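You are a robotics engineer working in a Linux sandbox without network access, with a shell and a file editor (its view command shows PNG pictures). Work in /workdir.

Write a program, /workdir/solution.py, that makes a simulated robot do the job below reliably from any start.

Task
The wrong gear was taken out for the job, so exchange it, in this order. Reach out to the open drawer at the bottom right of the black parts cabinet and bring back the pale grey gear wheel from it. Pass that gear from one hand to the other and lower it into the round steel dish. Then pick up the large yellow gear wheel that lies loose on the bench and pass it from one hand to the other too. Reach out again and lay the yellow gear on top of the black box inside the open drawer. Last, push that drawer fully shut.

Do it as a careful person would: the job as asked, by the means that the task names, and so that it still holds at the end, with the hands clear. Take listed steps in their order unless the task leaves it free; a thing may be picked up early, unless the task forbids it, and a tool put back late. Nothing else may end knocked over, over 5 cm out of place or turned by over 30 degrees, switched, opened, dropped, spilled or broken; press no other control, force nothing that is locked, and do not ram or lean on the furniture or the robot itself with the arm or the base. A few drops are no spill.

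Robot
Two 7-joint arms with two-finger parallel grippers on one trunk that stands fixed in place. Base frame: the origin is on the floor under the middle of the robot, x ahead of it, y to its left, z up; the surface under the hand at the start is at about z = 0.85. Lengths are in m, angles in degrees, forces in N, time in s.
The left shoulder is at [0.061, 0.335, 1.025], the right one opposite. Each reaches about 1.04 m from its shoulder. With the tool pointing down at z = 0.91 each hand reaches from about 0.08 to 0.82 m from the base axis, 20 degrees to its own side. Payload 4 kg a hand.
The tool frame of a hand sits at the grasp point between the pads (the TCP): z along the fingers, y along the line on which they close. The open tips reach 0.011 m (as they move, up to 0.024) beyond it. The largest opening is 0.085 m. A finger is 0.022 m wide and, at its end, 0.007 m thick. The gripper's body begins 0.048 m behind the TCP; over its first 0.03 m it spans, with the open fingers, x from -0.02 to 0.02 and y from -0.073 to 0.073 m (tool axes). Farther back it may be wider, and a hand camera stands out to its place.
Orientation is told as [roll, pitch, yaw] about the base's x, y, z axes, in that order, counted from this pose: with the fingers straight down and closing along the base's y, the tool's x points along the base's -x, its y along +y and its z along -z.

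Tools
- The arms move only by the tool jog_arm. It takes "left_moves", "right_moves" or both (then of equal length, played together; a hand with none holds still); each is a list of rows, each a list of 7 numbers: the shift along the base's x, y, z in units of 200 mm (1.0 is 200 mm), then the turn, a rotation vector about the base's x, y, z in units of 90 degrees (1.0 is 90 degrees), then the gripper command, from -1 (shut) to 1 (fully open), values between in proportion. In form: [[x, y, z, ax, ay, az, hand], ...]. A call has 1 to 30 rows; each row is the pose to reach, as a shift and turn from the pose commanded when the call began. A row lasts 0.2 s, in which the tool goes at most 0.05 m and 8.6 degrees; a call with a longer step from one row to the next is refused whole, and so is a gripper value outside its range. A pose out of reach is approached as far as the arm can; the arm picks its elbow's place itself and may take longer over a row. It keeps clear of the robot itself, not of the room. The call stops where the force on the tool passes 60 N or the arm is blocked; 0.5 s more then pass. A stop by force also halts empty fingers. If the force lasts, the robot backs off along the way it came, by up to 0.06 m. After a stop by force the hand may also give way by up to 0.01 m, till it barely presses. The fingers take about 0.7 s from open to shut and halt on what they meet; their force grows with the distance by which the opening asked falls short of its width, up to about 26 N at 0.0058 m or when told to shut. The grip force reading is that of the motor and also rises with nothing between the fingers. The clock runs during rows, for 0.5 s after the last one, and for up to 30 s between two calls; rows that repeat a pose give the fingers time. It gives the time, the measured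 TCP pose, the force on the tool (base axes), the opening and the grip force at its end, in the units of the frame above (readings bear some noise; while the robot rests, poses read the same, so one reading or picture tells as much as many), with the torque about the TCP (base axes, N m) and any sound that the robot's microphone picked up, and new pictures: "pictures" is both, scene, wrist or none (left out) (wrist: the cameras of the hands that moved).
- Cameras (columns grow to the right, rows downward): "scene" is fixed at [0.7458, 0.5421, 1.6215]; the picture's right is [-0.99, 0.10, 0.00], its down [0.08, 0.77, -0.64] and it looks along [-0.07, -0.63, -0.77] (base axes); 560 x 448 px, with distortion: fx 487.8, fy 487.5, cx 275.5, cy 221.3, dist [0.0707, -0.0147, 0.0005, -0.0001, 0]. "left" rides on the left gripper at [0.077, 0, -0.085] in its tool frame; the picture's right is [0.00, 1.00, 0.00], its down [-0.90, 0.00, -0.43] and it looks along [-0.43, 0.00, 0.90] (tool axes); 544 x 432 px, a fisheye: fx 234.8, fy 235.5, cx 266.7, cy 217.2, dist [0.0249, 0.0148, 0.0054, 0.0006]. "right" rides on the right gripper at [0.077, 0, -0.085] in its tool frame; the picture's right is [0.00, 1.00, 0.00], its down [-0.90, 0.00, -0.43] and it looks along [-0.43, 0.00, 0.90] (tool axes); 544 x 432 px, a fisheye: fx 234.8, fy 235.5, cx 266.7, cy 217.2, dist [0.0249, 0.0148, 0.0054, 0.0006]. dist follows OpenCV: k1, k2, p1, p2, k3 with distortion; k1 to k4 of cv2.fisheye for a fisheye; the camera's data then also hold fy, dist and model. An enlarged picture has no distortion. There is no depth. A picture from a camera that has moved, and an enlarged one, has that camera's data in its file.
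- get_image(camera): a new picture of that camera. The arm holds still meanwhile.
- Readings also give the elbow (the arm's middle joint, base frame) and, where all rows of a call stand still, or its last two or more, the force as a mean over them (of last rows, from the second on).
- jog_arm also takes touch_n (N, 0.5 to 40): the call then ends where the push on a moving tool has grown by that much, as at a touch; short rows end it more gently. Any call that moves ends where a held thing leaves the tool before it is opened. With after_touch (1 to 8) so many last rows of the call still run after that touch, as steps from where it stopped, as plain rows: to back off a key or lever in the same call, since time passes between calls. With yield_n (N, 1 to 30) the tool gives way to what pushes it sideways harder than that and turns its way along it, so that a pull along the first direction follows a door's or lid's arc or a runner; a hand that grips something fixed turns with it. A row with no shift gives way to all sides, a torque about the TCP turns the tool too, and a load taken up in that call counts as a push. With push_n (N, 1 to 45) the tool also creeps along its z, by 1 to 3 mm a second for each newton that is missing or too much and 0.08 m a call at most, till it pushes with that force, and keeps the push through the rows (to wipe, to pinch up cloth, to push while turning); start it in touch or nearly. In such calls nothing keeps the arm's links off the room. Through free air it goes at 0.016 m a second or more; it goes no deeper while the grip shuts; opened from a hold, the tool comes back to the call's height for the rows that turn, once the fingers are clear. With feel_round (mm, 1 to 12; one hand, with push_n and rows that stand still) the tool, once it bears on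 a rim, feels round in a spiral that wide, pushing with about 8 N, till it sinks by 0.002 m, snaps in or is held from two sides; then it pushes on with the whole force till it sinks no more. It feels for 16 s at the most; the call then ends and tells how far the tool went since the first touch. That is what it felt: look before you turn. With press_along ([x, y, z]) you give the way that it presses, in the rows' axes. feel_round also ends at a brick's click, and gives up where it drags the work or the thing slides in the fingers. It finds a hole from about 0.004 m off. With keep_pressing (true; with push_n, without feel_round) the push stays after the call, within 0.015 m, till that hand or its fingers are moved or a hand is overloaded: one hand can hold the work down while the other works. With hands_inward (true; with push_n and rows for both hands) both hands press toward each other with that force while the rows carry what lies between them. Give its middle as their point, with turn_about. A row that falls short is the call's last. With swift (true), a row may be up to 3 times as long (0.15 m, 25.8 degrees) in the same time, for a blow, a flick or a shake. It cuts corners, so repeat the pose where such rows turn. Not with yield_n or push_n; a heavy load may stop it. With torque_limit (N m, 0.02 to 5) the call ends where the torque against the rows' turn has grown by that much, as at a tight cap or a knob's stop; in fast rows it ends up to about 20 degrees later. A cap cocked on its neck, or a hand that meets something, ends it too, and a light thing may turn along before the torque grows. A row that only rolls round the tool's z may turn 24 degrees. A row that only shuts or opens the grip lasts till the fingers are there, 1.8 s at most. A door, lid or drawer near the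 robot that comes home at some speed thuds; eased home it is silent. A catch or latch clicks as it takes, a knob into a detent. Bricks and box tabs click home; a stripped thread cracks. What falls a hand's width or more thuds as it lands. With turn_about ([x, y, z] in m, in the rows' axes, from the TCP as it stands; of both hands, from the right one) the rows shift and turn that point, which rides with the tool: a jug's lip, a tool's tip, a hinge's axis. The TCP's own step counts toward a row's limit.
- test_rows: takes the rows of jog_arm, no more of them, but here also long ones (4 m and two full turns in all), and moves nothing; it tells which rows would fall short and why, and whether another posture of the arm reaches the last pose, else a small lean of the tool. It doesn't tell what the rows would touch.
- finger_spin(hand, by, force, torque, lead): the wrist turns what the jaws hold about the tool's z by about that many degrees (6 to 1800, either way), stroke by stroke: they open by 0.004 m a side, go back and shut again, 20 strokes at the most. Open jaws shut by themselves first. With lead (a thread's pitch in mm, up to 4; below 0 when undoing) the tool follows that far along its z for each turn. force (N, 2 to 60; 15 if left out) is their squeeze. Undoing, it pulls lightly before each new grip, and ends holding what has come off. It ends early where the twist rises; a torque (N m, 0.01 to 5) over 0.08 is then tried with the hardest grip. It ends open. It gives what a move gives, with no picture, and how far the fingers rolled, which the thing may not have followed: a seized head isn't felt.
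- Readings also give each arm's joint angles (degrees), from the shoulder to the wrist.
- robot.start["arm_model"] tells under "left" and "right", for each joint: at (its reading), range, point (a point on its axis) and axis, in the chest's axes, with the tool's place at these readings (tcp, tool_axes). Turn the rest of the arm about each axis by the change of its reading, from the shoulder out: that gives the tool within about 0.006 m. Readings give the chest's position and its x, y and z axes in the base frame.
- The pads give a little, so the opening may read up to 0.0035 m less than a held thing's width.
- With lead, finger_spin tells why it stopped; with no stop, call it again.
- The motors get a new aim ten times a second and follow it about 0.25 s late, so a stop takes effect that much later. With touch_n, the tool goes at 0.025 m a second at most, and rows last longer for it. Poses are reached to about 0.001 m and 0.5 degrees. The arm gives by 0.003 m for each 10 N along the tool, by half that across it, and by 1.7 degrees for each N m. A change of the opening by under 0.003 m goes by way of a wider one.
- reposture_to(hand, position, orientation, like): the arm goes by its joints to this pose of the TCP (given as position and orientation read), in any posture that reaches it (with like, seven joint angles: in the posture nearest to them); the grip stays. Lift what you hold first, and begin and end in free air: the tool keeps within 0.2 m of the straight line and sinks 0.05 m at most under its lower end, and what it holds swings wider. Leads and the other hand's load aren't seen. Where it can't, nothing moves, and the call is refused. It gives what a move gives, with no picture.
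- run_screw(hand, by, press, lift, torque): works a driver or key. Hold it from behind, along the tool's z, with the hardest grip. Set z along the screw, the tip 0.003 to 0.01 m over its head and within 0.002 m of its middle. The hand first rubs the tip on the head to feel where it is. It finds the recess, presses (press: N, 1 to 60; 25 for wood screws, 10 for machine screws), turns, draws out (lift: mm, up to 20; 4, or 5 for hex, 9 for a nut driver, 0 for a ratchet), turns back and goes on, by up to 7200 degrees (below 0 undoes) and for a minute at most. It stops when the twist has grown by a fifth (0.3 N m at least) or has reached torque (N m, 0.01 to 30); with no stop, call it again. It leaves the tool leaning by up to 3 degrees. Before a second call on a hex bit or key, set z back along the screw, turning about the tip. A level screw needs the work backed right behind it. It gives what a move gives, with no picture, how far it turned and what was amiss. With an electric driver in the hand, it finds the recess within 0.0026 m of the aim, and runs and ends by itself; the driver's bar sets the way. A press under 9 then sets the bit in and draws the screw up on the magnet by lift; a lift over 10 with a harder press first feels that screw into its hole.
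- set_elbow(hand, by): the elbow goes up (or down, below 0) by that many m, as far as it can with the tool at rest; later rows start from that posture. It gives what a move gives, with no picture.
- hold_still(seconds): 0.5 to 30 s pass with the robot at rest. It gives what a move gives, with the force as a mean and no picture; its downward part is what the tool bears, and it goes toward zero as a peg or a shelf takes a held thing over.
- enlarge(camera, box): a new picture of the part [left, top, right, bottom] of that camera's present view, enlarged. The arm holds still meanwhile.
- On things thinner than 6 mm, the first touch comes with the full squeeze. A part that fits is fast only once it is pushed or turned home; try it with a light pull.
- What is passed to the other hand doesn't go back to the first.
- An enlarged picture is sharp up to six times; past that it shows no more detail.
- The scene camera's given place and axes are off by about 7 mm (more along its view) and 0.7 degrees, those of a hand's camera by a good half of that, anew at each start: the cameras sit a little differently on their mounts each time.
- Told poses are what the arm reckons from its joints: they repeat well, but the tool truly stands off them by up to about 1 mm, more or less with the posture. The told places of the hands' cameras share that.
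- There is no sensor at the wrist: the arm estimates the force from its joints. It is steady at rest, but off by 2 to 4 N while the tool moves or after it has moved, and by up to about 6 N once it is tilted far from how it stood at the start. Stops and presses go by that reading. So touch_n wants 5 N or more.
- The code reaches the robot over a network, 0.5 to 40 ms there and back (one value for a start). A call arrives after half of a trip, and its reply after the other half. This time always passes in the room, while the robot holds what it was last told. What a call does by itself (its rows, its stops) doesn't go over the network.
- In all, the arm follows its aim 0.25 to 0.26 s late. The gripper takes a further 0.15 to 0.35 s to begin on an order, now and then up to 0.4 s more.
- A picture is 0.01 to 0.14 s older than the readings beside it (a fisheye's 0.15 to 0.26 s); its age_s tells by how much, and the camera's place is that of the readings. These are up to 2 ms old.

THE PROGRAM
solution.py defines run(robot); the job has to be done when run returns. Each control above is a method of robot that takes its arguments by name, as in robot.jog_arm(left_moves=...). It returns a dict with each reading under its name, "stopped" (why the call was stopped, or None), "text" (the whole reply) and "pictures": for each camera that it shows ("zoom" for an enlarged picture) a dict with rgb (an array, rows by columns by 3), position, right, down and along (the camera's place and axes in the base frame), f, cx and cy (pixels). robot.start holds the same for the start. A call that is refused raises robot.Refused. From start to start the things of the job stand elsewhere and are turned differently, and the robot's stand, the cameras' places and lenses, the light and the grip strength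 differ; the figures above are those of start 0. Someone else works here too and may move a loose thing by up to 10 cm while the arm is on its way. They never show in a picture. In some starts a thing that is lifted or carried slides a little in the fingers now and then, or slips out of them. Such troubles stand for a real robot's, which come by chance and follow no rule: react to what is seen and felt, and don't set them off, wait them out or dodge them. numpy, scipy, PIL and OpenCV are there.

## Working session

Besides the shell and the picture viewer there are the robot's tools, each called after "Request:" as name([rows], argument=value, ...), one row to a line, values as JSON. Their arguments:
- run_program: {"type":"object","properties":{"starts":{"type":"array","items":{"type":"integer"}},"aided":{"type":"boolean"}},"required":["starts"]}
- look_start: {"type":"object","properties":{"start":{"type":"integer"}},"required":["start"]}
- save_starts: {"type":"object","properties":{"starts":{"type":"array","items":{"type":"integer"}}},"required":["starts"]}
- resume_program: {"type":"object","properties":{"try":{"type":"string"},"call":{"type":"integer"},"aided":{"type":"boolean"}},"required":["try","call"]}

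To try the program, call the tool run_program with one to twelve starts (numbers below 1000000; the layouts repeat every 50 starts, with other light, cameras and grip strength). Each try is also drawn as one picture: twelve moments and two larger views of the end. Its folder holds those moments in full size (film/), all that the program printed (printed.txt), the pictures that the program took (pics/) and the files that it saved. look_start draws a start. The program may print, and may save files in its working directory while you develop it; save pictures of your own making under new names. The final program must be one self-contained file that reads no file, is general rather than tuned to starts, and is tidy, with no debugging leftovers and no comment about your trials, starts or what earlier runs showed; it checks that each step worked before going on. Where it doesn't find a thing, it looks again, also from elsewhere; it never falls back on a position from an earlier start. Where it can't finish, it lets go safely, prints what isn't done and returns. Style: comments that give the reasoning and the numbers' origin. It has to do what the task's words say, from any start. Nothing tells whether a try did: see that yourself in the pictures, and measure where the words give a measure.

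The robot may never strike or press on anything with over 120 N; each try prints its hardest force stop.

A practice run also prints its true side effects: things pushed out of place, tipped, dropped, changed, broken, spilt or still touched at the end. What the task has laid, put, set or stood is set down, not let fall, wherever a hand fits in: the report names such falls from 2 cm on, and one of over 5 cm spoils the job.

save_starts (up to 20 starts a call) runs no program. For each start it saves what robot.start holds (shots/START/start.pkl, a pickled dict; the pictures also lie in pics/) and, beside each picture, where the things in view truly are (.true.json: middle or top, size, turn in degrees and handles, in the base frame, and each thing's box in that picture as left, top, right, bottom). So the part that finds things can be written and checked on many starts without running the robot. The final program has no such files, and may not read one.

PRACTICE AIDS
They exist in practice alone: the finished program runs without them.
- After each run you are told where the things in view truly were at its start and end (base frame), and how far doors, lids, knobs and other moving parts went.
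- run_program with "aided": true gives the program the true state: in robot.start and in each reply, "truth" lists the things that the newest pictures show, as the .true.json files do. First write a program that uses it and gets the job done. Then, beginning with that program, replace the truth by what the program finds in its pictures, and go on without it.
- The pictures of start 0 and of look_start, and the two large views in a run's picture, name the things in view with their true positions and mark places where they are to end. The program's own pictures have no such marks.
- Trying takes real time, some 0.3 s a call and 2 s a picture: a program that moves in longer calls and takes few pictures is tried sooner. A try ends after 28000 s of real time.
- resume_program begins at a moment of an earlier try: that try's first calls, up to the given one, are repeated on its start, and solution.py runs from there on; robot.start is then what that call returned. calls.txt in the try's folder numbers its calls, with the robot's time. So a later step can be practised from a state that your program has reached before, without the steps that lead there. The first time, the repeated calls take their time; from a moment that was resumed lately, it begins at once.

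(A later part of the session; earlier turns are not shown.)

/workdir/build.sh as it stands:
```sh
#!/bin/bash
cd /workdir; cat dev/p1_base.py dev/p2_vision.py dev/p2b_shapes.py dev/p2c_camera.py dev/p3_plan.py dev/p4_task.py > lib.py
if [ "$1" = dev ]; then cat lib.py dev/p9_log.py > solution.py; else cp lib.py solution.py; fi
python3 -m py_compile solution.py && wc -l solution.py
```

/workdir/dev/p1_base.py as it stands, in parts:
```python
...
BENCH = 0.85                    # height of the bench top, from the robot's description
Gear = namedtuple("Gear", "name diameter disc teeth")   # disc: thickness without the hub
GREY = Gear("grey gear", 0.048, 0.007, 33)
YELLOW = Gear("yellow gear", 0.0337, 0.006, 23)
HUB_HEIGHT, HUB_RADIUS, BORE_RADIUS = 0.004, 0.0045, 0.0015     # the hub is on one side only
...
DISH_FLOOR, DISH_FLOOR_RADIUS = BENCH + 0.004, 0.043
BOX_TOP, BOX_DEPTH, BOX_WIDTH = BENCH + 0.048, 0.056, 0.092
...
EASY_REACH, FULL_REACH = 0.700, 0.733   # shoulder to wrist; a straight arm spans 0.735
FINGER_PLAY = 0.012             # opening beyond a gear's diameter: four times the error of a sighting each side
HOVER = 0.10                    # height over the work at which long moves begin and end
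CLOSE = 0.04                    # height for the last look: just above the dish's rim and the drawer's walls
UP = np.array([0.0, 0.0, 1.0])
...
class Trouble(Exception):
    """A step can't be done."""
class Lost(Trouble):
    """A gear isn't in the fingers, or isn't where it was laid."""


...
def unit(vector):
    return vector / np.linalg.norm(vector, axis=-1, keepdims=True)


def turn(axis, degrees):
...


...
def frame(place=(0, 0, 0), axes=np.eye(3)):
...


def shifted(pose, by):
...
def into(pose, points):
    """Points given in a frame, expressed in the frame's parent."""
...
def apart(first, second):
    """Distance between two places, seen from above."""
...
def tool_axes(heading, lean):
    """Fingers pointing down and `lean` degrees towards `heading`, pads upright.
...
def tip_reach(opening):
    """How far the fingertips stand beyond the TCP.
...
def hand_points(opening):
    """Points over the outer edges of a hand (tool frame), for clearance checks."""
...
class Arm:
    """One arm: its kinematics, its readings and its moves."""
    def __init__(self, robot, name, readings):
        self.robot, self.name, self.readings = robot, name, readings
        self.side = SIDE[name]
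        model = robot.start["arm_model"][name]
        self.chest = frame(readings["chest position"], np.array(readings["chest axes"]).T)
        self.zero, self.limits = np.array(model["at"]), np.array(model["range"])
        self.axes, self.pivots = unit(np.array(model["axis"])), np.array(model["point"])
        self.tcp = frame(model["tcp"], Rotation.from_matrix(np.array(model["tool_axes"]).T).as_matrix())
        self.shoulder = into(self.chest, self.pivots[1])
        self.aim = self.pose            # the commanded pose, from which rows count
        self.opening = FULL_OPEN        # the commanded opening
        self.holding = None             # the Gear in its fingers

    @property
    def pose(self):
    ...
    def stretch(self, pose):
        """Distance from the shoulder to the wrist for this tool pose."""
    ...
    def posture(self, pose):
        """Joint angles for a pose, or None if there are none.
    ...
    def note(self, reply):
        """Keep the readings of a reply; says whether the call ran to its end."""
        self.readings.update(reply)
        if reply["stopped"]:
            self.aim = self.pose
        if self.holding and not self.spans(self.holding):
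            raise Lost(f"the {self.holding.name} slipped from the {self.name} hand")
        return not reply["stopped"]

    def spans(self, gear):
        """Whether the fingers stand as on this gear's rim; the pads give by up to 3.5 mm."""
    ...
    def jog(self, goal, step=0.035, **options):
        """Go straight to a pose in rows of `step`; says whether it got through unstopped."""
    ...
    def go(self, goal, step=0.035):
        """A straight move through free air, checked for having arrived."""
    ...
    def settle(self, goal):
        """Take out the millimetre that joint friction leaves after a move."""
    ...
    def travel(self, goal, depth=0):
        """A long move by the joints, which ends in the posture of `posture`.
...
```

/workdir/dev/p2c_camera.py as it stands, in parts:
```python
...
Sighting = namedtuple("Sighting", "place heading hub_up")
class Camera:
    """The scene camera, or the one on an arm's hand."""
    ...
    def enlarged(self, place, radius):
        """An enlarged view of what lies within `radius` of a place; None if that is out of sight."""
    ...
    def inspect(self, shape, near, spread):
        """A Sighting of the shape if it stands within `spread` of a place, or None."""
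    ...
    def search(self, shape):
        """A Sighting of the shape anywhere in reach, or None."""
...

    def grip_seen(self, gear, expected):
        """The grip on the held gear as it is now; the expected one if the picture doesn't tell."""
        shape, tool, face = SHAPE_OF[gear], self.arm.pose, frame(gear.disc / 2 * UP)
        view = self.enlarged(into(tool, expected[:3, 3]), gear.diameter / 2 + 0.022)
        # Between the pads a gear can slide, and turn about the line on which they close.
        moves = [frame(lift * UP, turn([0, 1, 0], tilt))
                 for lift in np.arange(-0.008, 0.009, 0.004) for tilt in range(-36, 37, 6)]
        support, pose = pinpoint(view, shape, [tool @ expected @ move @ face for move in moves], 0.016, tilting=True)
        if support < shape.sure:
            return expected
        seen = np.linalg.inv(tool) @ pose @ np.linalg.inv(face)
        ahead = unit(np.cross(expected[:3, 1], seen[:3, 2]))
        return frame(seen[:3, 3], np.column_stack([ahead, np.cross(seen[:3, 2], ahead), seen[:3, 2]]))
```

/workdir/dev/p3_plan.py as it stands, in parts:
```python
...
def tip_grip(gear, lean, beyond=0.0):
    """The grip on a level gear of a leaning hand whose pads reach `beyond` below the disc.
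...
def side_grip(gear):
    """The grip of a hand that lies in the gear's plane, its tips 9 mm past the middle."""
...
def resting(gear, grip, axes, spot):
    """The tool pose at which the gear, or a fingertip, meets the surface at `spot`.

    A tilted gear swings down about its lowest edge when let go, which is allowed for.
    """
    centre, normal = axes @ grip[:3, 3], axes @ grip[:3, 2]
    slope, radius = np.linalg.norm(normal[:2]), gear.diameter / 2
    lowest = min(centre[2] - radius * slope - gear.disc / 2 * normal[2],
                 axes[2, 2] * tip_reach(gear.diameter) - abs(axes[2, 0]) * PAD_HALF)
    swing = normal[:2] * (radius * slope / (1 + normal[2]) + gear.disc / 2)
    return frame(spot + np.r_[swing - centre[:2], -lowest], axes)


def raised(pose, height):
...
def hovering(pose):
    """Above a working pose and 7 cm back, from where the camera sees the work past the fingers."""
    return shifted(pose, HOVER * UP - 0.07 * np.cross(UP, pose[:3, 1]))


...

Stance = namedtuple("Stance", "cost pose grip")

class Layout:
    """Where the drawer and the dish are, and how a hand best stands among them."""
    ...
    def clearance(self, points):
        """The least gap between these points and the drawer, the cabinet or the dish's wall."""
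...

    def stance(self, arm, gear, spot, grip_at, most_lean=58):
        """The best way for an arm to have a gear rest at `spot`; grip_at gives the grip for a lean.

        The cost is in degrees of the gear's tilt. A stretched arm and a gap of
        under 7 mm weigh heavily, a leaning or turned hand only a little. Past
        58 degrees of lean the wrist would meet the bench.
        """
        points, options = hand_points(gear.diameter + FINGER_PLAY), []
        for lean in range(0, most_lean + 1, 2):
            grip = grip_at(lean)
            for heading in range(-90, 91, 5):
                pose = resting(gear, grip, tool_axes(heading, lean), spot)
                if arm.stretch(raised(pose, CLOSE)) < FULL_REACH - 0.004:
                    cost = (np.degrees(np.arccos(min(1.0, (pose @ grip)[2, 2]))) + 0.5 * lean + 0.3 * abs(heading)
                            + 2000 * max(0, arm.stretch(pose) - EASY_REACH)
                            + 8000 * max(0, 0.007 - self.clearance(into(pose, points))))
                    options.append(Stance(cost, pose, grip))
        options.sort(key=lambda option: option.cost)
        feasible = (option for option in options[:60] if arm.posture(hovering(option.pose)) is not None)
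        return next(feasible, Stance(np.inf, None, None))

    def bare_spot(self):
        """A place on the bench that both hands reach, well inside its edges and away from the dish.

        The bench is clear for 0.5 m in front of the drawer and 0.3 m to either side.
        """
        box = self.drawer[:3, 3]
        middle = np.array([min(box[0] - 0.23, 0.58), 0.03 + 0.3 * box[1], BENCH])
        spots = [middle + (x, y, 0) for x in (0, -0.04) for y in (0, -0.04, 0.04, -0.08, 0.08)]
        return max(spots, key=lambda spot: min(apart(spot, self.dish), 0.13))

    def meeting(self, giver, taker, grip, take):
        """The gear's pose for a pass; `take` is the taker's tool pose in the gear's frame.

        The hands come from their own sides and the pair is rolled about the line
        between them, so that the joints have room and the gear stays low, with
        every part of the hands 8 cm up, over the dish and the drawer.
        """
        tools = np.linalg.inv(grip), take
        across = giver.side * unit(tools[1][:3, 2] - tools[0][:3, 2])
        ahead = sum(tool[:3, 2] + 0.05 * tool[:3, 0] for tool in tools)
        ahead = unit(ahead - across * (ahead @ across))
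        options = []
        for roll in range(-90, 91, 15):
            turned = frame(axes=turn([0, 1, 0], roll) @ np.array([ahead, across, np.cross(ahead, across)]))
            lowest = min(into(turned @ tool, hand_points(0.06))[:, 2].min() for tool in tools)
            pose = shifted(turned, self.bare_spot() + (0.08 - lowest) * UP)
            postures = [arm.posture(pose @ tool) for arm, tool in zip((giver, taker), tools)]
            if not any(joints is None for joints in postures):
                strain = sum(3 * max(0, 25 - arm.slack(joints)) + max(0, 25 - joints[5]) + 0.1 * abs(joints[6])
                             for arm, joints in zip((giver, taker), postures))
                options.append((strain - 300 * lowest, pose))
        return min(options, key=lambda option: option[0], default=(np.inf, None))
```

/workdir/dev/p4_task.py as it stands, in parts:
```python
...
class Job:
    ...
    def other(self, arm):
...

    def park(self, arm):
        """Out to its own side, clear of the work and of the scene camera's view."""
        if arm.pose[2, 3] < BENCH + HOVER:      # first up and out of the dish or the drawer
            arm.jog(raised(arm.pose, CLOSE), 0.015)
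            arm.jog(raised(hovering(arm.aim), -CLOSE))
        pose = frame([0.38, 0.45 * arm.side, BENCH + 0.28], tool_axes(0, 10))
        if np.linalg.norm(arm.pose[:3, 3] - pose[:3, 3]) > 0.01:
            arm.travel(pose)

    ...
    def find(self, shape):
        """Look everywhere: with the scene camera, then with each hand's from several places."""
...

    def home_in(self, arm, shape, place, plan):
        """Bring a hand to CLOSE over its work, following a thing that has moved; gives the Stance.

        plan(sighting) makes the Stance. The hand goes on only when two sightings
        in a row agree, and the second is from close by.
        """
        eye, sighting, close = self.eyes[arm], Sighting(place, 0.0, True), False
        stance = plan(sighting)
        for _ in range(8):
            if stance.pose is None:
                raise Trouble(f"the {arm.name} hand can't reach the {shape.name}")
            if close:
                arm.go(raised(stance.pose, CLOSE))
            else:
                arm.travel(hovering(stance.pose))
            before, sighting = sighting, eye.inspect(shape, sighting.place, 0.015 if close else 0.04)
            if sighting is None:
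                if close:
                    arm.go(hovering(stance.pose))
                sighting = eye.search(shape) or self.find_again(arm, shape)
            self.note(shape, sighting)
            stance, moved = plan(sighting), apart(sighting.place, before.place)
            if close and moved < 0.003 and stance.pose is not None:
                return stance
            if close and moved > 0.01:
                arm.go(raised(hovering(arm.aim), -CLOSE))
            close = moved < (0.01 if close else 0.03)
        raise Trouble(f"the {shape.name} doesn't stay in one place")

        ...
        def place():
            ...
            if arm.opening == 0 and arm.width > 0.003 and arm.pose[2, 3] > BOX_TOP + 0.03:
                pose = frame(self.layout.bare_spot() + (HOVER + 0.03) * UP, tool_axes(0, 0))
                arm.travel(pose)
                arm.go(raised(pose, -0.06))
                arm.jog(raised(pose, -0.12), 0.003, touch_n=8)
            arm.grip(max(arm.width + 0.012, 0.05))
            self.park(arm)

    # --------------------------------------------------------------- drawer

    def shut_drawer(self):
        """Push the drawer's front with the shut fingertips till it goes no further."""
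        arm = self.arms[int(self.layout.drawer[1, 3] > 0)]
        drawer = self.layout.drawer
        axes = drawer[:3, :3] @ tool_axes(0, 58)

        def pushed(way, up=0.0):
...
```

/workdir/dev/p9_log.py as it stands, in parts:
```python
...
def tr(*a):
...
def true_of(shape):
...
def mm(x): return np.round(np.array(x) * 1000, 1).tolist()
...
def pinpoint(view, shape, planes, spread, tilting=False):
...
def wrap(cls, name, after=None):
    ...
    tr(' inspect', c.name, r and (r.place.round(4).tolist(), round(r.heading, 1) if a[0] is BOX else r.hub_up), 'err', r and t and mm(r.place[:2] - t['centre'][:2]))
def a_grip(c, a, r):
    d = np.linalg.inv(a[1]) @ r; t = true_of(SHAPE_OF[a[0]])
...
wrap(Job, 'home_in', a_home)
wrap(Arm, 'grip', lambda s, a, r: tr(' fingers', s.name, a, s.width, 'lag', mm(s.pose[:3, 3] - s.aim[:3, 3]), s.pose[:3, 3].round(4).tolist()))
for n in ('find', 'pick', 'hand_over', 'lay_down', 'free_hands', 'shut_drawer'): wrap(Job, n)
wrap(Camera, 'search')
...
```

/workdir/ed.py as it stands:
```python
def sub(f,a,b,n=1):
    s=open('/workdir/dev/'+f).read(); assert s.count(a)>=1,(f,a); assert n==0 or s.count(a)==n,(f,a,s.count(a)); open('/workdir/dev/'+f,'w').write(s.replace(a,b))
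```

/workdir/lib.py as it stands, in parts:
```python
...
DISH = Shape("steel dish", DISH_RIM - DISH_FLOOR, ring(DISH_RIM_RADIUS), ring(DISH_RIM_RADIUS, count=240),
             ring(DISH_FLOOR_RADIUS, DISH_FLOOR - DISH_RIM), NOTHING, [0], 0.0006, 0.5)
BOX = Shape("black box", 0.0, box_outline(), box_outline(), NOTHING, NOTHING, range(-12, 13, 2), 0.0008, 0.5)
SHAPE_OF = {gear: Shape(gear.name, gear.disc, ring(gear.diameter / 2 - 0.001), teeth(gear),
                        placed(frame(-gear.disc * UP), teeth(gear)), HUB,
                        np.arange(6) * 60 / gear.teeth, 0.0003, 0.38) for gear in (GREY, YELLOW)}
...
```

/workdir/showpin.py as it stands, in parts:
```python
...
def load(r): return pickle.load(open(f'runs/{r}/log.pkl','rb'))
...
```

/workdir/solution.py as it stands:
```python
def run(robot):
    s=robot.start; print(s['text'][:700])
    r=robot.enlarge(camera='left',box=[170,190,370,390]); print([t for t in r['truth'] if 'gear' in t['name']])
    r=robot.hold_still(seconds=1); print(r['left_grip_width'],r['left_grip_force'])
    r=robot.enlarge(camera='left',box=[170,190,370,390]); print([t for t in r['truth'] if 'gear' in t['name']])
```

View /workdir/a.png

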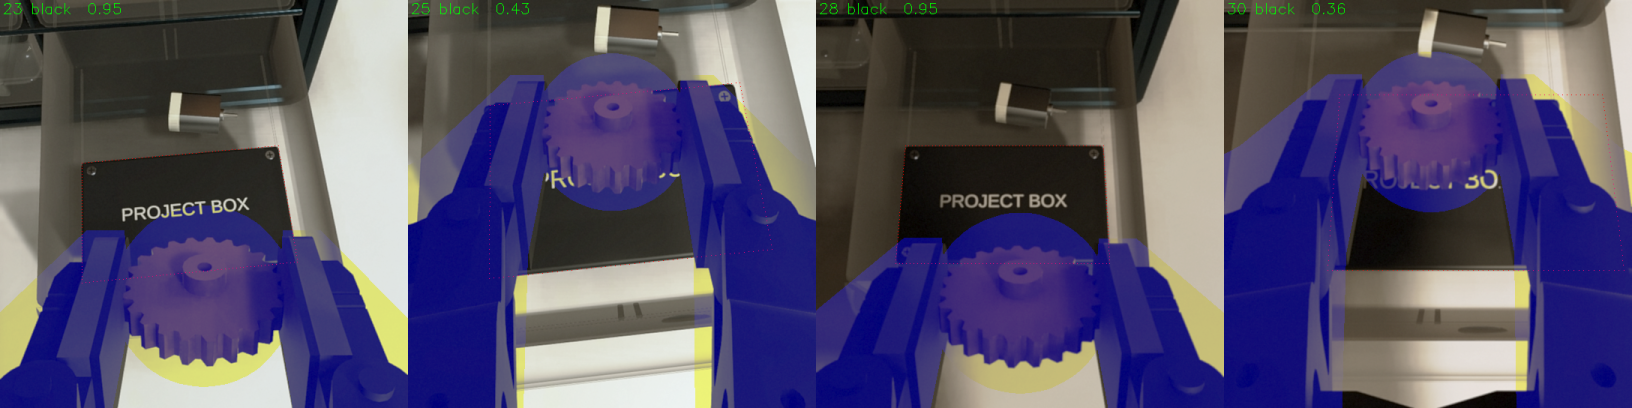

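```bash
cd /workdir && python3 - <<'E'
from ed import sub
sub('p1_base.py','GREY = Gear("grey gear", 0.048,','GREY = Gear("grey gear", 0.0478,')
sub('p1_base.py','''        self.holding = None             # the Gear in its fingers
''','''        self.holding = None             # the Gear in its fingers
        self.hold = None                # the grip on it
''')
sub('p1_base.py','''    """A gear isn't in the fingers, or isn't where it was laid."""''','''    """A gear isn't where it should be, which a fresh look and another go may mend."""''')
f='p2c_camera.py'
s=open('dev/'+f).read(); s=s[:s.index('    def grip_seen')]+'''    def measure_hold(self):
        """Bring the arm's record of its grip up to date: a gear can slide and turn between the pads."""
        gear, hold = self.arm.holding, self.arm.hold
        shape, face = SHAPE_OF[gear], frame(gear.disc / 2 * UP)
        view = self.enlarged(into(self.arm.pose, hold[:3, 3]), gear.diameter / 2 + 0.022)
        tool = self.arm.pose
        for skews in ((0,), (-7, 7)):   # the pads mostly set it square, so askew comes second
            moves = [frame(lift * UP, turn([0, 1, 0], tilt) @ turn([1, 0, 0], skew)) for skew in skews
                     for lift in np.arange(-0.008, 0.009, 0.004) for tilt in range(-36, 37, 6)]
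            support, pose = pinpoint(view, shape, [tool @ hold @ move @ face for move in moves], 0.016, tilting=True)
            if support > shape.sure:
                seen = np.linalg.inv(tool) @ pose @ np.linalg.inv(face)
                ahead = unit(np.cross(hold[:3, 1], seen[:3, 2]))
                self.arm.hold = frame(seen[:3, 3], np.column_stack([ahead, np.cross(seen[:3, 2], ahead), seen[:3, 2]]))
                return
'''
open('dev/'+f,'w').write(s)
f='p3_plan.py'
s=open('dev/'+f).read(); a=s.index('    def stance'); b=s.index('    def bare_spot')
s=s[:a]+'''    def stance(self, arm, gear, spot, grip_at, leans=range(0, 59, 2), liked=0, headings=range(-90, 91, 5)):
        """The best way for an arm to have a gear rest at `spot`; grip_at gives the grip for a lean.

        The cost is in degrees of the gear's tilt. A stretched arm and a gap of
        under 7 mm weigh heavily, the hand's heading and a lean other than the
        liked one only a little.
        """
        points, options = hand_points(gear.diameter + FINGER_PLAY), []
        for lean in leans:
            grip = grip_at(lean)
            for heading in headings:
                pose = resting(gear, grip, tool_axes(heading, lean), spot)
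                if arm.stretch(raised(pose, CLOSE)) < FULL_REACH - 0.004:
                    gap = self.clearance(into(pose, points))
                    cost = (np.degrees(np.arccos(min(1.0, (pose @ grip)[2, 2])))
                            + 0.5 * abs(lean - liked) + 0.3 * abs(heading - np.mean(headings))
                            + 2000 * max(0, arm.stretch(pose) - EASY_REACH)
                            + 8000 * max(0, 0.007 - gap) + 20000 * max(0, 0.003 - gap))
                    options.append(Stance(cost, pose, grip, lean))
        options.sort(key=lambda option: option.cost)
        feasible = (option for option in options[:60]
                    if all(arm.posture(pose) is not None for pose in (option.pose, hovering(option.pose))))
        return next(feasible, Stance(np.inf, None, None, None))

'''+s[b:]
s=s.replace('"cost pose grip")','"cost pose grip lean")')
s=s.replace('''    lowest = min(centre[2] - radius * slope - gear.disc / 2 * normal[2],''','''    lowest = min(centre[2] - radius * slope - gear.disc / 2 * abs(normal[2]),''').replace("(1 + normal[2])","(1 + abs(normal[2]))")
s=s.replace('''    return shifted(pose, HOVER * UP - 0.07 * np.cross(UP, pose[:3, 1]))''','''    ahead = np.cross(UP, pose[:3, 1])
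    return shifted(pose, HOVER * UP - 0.07 * ahead * (1 if ahead @ pose[:3, 2] > -0.1 else -1))''')
open('dev/'+f,'w').write(s)

f='p4_task.py'
s=open('dev/'+f).read(); a=s.index('    def home_in'); b=s.index('    # --------------------------------------------------------------- drawer')
s=s[:a]+'''    def home_in(self, arm, shape, sighting, plan):
        """Bring a hand to CLOSE over its work, looking twice on the way.

        plan(sighting) makes the Stance. Gives the last Stance and Sighting, or
        None twice if the thing has left its place or isn't at rest.
        """
        eye, stance = self.eyes[arm], plan(sighting)
        if stance.pose is None:
            raise Trouble(f"the {arm.name} hand can't reach the {shape.name}")
        arm.travel(hovering(stance.pose))
        for spread, tolerance in ((0.04, 0.045), (0.012, 0.004)):   # the scene camera errs by up to 3 cm
            before, sighting = sighting, eye.inspect(shape, sighting.place, spread)
            if sighting is None or apart(sighting.place, before.place) > tolerance:
                return None, None
            self.note(shape, sighting)
            stance = plan(sighting)
            if stance.pose is None:
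                return None, None
            if shape is not BOX:        # from close by the hand and its gear hide the box
                arm.go(raised(stance.pose, CLOSE))
        return stance, sighting

    # ------------------------------------------------------------- planning

    def goal(self, gear):
        """The shape of the thing on which a gear is to lie, and the spot on it."""
        return (DISH, self.layout.dish) if gear is GREY else (BOX, self.layout.drawer[:3, 3])

    def picking(self, arm, gear, sighting, **choice):
        beyond = 0.0 if sighting.hub_up else HUB_HEIGHT
        return self.layout.stance(arm, gear, sighting.place, lambda lean: tip_grip(gear, lean, beyond), **choice)

    def taking(self, arm, gear, flip):
        """How a hand best lays the gear down, with the grip that it has to take for that."""
        # Face to face the pads can go past the disc; 4 mm is the hub, which is below in the dish.
        beyond = HUB_HEIGHT if gear is GREY else 0.002
        return self.layout.stance(arm, gear, self.goal(gear)[1],
                                  lambda lean: tip_grip(gear, lean, beyond) if flip else side_grip(gear))

    # ------------------------------------------------------------- handling

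    def deliver(self, gear):
        """Pick a gear up, pass it over and lay it in its place; after a mishap, go on from where it lies."""
        taker = None                    # once it is passed, only this hand touches it
        for _ in range(12):
            try:
                sighting = self.find(SHAPE_OF[gear])
                if taker:
                    self.fetch_again(taker, gear, sighting)
                else:
                    taker = self.fetch_and_pass(gear, sighting)
                if taker and taker.holding:
                    self.park(self.other(taker))
                    self.lay_down(taker)
                    self.park(taker)
                    return
            except Lost as mishap:
                print(f"Looking again: {mishap}.")
            self.free_hands()
        raise Trouble(f"the {gear.name} keeps getting away")

    def fetch_and_pass(self, gear, sighting):
        """Gives the hand that has the gear in the end, or None if it was only brought nearer."""
        # A hand that leans by over 44 degrees leaves no room for a second one at its side.
        leans = range(0, 45 if gear is YELLOW else 59, 2)
        picks = {arm: self.picking(arm, gear, sighting, leans=leans).cost for arm in self.arms}
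        lays = {arm: self.taking(arm, gear, gear is GREY or not sighting.hub_up).cost for arm in self.arms}
        least = min(picks.values()) + min(lays.values())
        if least == np.inf:
            raise Trouble(f"the {gear.name} or its place is out of reach")
        giver = min(self.arms, key=lambda arm: picks[arm] + lays[self.other(arm)])
        if picks[giver] + lays[self.other(giver)] > least + 100:
            # One arm alone reaches both places well. It puts the gear where the other can pick it up.
            self.pick(min(picks, key=picks.get), gear, sighting)
            return None
        hub_up = self.pick(giver, gear, sighting, leans=leans)
        return self.hand_over(giver, flip=gear is GREY or not hub_up)

    def fetch_again(self, arm, gear, sighting):
        """Pick up a gear that fell after its pass; a yellow one that fell hub down is turned over instead."""
        if gear is GREY or sighting.hub_up:
            hub_up = self.pick(arm, gear, sighting, liked=self.taking(arm, gear, True).lean or 0)
            if gear is YELLOW and not hub_up:
                self.put_aside(arm)
            return
        # The wrist nears the bench at 62 degrees of lean, the camera at 46 the other way. That turns
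        # the gear 18 degrees past upright, where 11 are enough for it to settle on its other face.
        steep = self.picking(arm, gear, sighting, leans=[62]).cost < 80
        hub_up = self.pick(arm, gear, sighting, **({"leans": [62]} if steep else {}))
        self.put_aside(arm, **({"leans": [-46], "headings": range(90, 271, 10)} if steep and not hub_up else {}))

    def pick(self, arm, gear, sighting, **choice):
        """Take a gear from where it lies; says whether its hub is up."""
        arm.grip(gear.diameter + 0.02)
        stance, sighting = self.home_in(arm, SHAPE_OF[gear], sighting,
                                        lambda seen: self.picking(arm, gear, seen, **choice))
        if stance is None:
            raise Lost(f"the {gear.name} has moved")
        arm.opening = gear.diameter + FINGER_PLAY
        arm.go(raised(stance.pose, 0.02), 0.012)
        if not arm.jog(raised(stance.pose, 0.003), 0.005, touch_n=12):
            raise Lost(f"the fingers met something over the {gear.name}")
        arm.settle(raised(stance.pose, 0.003))
        # The disc is thin, so the tips feel for the surface. They stand further out
        # once shut on the gear, and then are to be 0.3 mm off it.
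        arm.jog(raised(arm.aim, -0.008), 0.002, touch_n=8)
        swing = (tip_reach(gear.diameter) - tip_reach(arm.opening)) * -stance.pose[2, 2]
        arm.jog(raised(stance.pose, arm.pose[2, 3] - stance.pose[2, 3] + swing + 0.0003))
        arm.grip(0)
        if not arm.spans(gear):
            raise Lost(f"the fingers missed the {gear.name}")
        arm.holding, arm.hold = gear, stance.grip
        arm.go(raised(stance.pose, CLOSE), 0.015)
        arm.go(hovering(stance.pose))
        self.eyes[arm].measure_hold()
        return sighting.hub_up

    def hand_over(self, giver, flip):
        """Pass the held gear to the other hand, which closes across the giver's fingers; gives that hand."""
        taker, gear = self.other(giver), giver.holding
        grip = self.taking(taker, gear, flip).grip
        if grip is None:
            raise Trouble(f"the {taker.name} hand can't reach the place for the {gear.name}")
        takes = [frame(axes=turn(UP, quarter) @ turn([1, 0, 0], 180 * flip)) @ np.linalg.inv(grip)
                 for quarter in (90, -90)]
        _, meeting, take = min(((*self.layout.meeting(giver, taker, take), take) for take in takes),
                               key=lambda option: option[0])
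        if meeting is None:
            raise Trouble("the hands can't meet")

        def short_by(gap):
            return meeting @ shifted(take, -gap * (UP if flip else take[:3, 2]))

        taker.grip(gear.diameter + 0.022)
        giver.travel(meeting @ np.linalg.inv(giver.hold))
        taker.travel(short_by(0.08))
        for _ in range(3):
            taker.go(short_by(0.045))
            self.eyes[giver].measure_hold()
            meeting = giver.pose @ giver.hold
            taker.go(short_by(0.03))
            taker.go(short_by(0), 0.006)
            taker.settle(short_by(0))
            taker.grip(0)
            if taker.spans(gear):
                break
            taker.grip(gear.diameter + 0.022)
        else:
            taker.go(short_by(0.08))
            raise Lost(f"the {taker.name} hand gets no hold of the {gear.name}")
        giver.holding = None
        giver.grip(gear.diameter + 0.016)
        passed = taker.spans(gear)
        giver.go(shifted(giver.aim, 0.06 * meeting[:3, 2]), 0.015)
        if not passed:
            raise Lost(f"the {gear.name} fell as the {giver.name} hand let go")
        taker.holding, taker.hold = gear, grip
        return taker

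    def lay_down(self, arm):
        """Lower the held gear into the dish or on to the box, and see that it lies there."""
        eye, gear = self.eyes[arm], arm.holding

        def plan(_):
            eye.measure_hold()
            return self.layout.stance(arm, gear, self.goal(gear)[1], lambda lean: arm.hold)

        for _ in range(4):
            shape, spot = self.goal(gear)
            stance, _ = self.home_in(arm, shape, Sighting(spot, 0.0, True), plan)
            if stance and self.lower(arm, stance.pose):
                break
            self.rise(arm)
            sighting = eye.search(shape) or self.scene.search(shape)
            if sighting is None:        # free both cameras for a wider look
                self.free_hands()
                self.note(shape, self.find(shape))
                raise Lost(f"the {shape.name} had moved out of sight")
            self.note(shape, sighting)
        else:
            raise Trouble(f"the way down to the {shape.name} isn't free")
        spot, seen = self.goal(gear)[1], eye.inspect(SHAPE_OF[gear], stance.pose @ stance.grip[:, 3], 0.03)
        # 20 mm off the middle a gear still lies flat on the dish's floor, and well inside the box's edge.
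        if (seen is None or apart(seen.place, spot) > 0.02 or abs(seen.place[2] - spot[2]) > 0.005
                or gear is YELLOW and not seen.hub_up):
            raise Lost(f"the {gear.name} doesn't lie well at the {shape.name}")

    def lower(self, arm, pose):
        """Go down till the gear or a fingertip touches, let go and draw back; not if something is in the way."""
        opening = arm.width + 0.009
        arm.go(raised(pose, CLOSE))
        if not arm.jog(raised(pose, 0.007), 0.005, touch_n=12):
            return False
        arm.holding = None
        arm.jog(raised(arm.aim, -0.011), 0.002, touch_n=8)
        arm.jog(arm.pose)               # takes the push off
        arm.grip(opening)
        arm.go(raised(pose, CLOSE), 0.012)
        arm.go(hovering(pose))
        return True

    def put_aside(self, arm, **choice):
        """Set the held gear down on bare bench."""
        self.rise(arm)
        stance = self.layout.stance(arm, arm.holding, self.layout.bare_spot(), lambda lean: arm.hold, **choice)
        if stance.pose is None:
            raise Trouble(f"the {arm.name} hand finds no way to set the {arm.holding.name} down")
        arm.travel(hovering(stance.pose))
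        if not self.lower(arm, stance.pose):
            arm.holding = None          # it rests on something already
            arm.grip(arm.width + 0.009)

    def free_hands(self):
        """Empty, open and park both hands, the empty one first."""
        for arm in sorted(self.arms, key=lambda arm: arm.holding is not None):
            try:
                if arm.holding:
                    self.put_aside(arm)
            except Lost as mishap:
                print(f"Meanwhile {mishap}.")
            if arm.opening == 0:
                arm.grip(max(arm.width + 0.009, 0.04))
            self.park(arm)

'''+s[b:]
s=s.replace('''    def park(self, arm):
        """Out to its own side, clear of the work and of the scene camera's view."""
        if arm.pose[2, 3] < BENCH + HOVER:      # first up and out of the dish or the drawer
            arm.jog(raised(arm.pose, CLOSE), 0.015)
            arm.jog(raised(hovering(arm.aim), -CLOSE))
''','''    def rise(self, arm):
        """Take a low hand straight up out of the dish or the drawer, then back to where long moves begin."""
        if arm.pose[2, 3] < BENCH + HOVER + 0.015:
            arm.jog(raised(arm.pose, CLOSE), 0.015)
            arm.jog(raised(hovering(arm.aim), -CLOSE - 0.02))

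    def park(self, arm):
        """Out to its own side, clear of the work and of the scene camera's view."""
        self.rise(arm)
''')
s=s.replace('''        spot, seen = self.goal(gear)[1], eye.inspect(SHAPE_OF[gear], stance.pose @ stance.grip[:, 3], 0.03)
''','''        spot = self.goal(gear)[1]
        seen = eye.inspect(SHAPE_OF[gear], spot, 0.03)
''')
open('dev/'+f,'w').write(s)
sub('p3_plan.py','def meeting(self, giver, taker, grip, take):','def meeting(self, giver, taker, take):')
sub('p3_plan.py','tools = np.linalg.inv(grip), take','tools = np.linalg.inv(giver.hold), take')
sub('p1_base.py','''            raise Lost(f"the {self.holding.name} slipped from the {self.name} hand")''','''            gear, self.holding = self.holding, None
            raise Lost(f"the {gear.name} slipped from the {self.name} hand")''')
s=open('dev/p9_log.py').read()
a=s.index('def a_grip'); b=s.index('wrap(Arm')
s=s[:a]+'''_mh = Camera.measure_hold
def measure_hold(c):
    h = c.arm.hold; _mh(c); r = c.arm.hold; d = np.linalg.inv(h) @ r; t = true_of(SHAPE_OF[c.arm.holding])
    tr(' grip', c.name, 'UNSEEN' if h is r else 'moved', mm(d[:3, 3]), np.degrees(np.arcsin(d[:2, 2])).round(1).tolist(), 'w', c.arm.width, 'err', t and mm((c.arm.pose @ r)[:3, 3] - t['centre']))
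Camera.measure_hold = measure_hold
def a_home(j, a, r):
    r = r[0]
    if r: tr(' stance', a[0].name, f'cost {r.cost:.0f} lean {r.lean} head {np.degrees(np.arctan2(r.pose[0,1], -r.pose[1,1])):.0f} stretch {a[0].stretch(r.pose):.3f}')
wrap(Camera, 'inspect', a_ins); wrap(Camera, 'calibrate', lambda c, a, r: tr(' calibrate', r, mm(c.lens[:3, 3])))
wrap(Job, 'home_in', a_home)
_print = print
def print(*a): tr('PRINT', *a); _print(*a)
'''+s[b:].replace("'free_hands',","'free_hands', 'put_aside',")
open('dev/p9_log.py','w').write(s)
E
./build.sh dev
cat > t7.py <<'E'
from dv import *
class Rb: pass
st=pickle.load(open('shots/0/start.pkl','rb')); rb=Rb(); rb.start=st
arms=[Arm(rb,n,dict(st)) for n in ('right','left')]; print(arms[0].limits.T)
for box in ((.777,-.23),(.927,.12),(.777,.12),(.927,-.13)):
    lay=Layout(); lay.drawer=frame([*box,BOX_TOP]); lay.dish=np.array([.55,box[1]+.15,DISH_FLOOR]); print(box,lay.bare_spot())
    for a,b in (arms,arms[::-1]):
        out=[]
        for g,flip,gl,tl in [(GREY,1,0,0),(GREY,1,58,0),(GREY,1,50,30),(GREY,1,0,30),(YELLOW,1,0,46),(YELLOW,1,44,46),(YELLOW,1,0,20),(YELLOW,0,0,0),(YELLOW,0,44,0)]:
            a.hold=tip_grip(g,gl); grip=tip_grip(g,tl,.004) if flip else side_grip(g)
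            c,m=min((lay.meeting(a,b,frame(axes=turn(UP,q)@turn([1,0,0],180*flip))@np.linalg.inv(grip)) for q in (90,-90)),key=lambda o:o[0])
            out.append(f'{c:.0f}/{m[2,3]-BENCH:.2f}' if m is not None else 'X')
        sg=Sighting(lay.bare_spot(),0,False); s=lay.stance(a,YELLOW,sg.place,lambda l:tip_grip(YELLOW,l,.004),leans=[62]); a.hold=s.grip
        s2=lay.stance(a,YELLOW,sg.place,lambda l:a.hold,leans=[-46],headings=range(90,271,10))
        low=lambda s:into(s.pose,hand_points(.046)); f=lambda s:np.sort(low(s)[:,2][into(np.linalg.inv(s.pose),low(s))[:,2]<-.03])[0]-BENCH
        print(' ',a.name,*out,'| turn',round(s.cost),round(f(s),4),round(s2.cost),round(f(s2),4),s2.pose[:3,2],a.posture(s.pose).round(),a.posture(s2.pose).round())
E
python3 t7.py
```

```text
1174 solution.py
[[-175. -126. -175.    2. -175. -117. -175.]
 [ 175.  126.  175.  145.  175.  117.  175.]]
(0.777, -0.23) [0.507 0.041 0.85 ]
  right 35/0.17 22/0.12 21/0.12 30/0.15 25/0.14 21/0.12 32/0.16 18/0.11 14/0.11 | turn 31 0.0073 131 0.0094 [ 0.719 -0.    -0.695] [  41.   54.  -37.  114.  110.   82. -151.] [ 35.  46. -42. 110.  95.  67.  45.]
  left 35/0.17 22/0.12 21/0.12 31/0.15 25/0.14 21/0.12 33/0.16 16/0.11 12/0.11 | turn 31 0.0073 131 0.0094 [ 0.719 -0.    -0.695] [  34.   52.  -38.  128.  117.   84. -160.] [ 24.  42. -46. 124. 102.  65.  39.]
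(0.927, 0.12) [0.58  0.066 0.85 ]
  right 35/0.17 22/0.12 22/0.12 30/0.15 25/0.14 21/0.12 32/0.16 18/0.11 14/0.11 | turn 31 0.0073 131 0.0094 [ 0.719 -0.    -0.695] [  37.   57.  -36.  103.  114.   76. -141.] [ 32.  50. -39.  98.  96.  62.  56.]
  left 35/0.17 22/0.12 22/0.12 30/0.15 26/0.14 22/0.12 32/0.16 16/0.11 12/0.11 | turn 31 0.0073 131 0.0094 [ 0.719 -0.    -0.695] [  22.   53.  -38.  124.  126.   78. -152.] [ 14.  44. -44. 119. 108.  59.  47.]
(0.777, 0.12) [0.547 0.066 0.85 ]
  right 35/0.17 22/0.13 22/0.12 30/0.15 25/0.14 21/0.12 31/0.16 18/0.11 14/0.11 | turn 31 0.0073 131 0.0094 [ 0.719 -0.    -0.695] [  40.   56.  -36.  106.  112.   79. -145.] [ 34.  49. -40. 102.  95.  64.  52.]
  left 35/0.17 22/0.12 21/0.12 31/0.15 25/0.14 21/0.12 33/0.16 16/0.11 12/0.11 | turn 31 0.0073 131 0.0094 [ 0.719 -0.    -0.695] [  25.   52.  -38.  128.  123.   82. -156.] [ 17.  43. -45. 123. 107.  62.  42.]
(0.927, -0.13) [ 0.58  -0.089  0.85 ]
  right 35/0.17 21/0.12 22/0.12 30/0.15 26/0.14 22/0.12 32/0.16 16/0.11 12/0.11 | turn 32 0.0073 131 0.0094 [ 0.719 -0.    -0.695] [  15.   52.  -38.  130.  136.   77. -153.] [ 11.  43. -45. 121. 110.  58.  46.]
  left 35/0.17 22/0.13 22/0.12 29/0.15 25/0.14 21/0.12 32/0.16 18/0.11 14/0.11 | turn 32 0.0073 131 0.0094 [ 0.719 -0.    -0.695] [  41.   59.  -35.   94.  107.   78. -138.] [ 35.  51. -38.  94.  94.  63.  58.]
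```

```bash
cd /workdir && ls && ls dev && cat build.sh && wc -l dev/p*.py
```

```text
__pycache__
a.png
b.png
build.sh
dev
dv.py
ed.py
kin.py
lib.py
m0.png
m1.png
m2.png
mont.py
pics
runs
shots
showlog.py
showpin.py
solution.py
start0
t1.py
t2.py
t3.py
t4.py
t5.py
t6.py
t7.py
tab.py
tr.sh
tri.py
aided1.py
p1_base.py
p2_vision.py
p2b_shapes.py
p2c_camera.py
p3_data.py
p3_exp.py
p3_plan.py
p4_task.py
p9_log.py
#!/bin/bash
cd /workdir; cat dev/p1_base.py dev/p2_vision.py dev/p2b_shapes.py dev/p2c_camera.py dev/p3_plan.py dev/p4_task.py > lib.py
if [ "$1" = dev ]; then cat lib.py dev/p9_log.py > solution.py; else cp lib.py solution.py; fi
python3 -m py_compile solution.py && wc -l solution.py
  295 dev/p1_base.py
  133 dev/p2_vision.py
   67 dev/p2b_shapes.py
  124 dev/p2c_camera.py
   29 dev/p3_data.py
  124 dev/p3_exp.py
  133 dev/p3_plan.py
  349 dev/p4_task.py
   73 dev/p9_log.py
 1327 total
```

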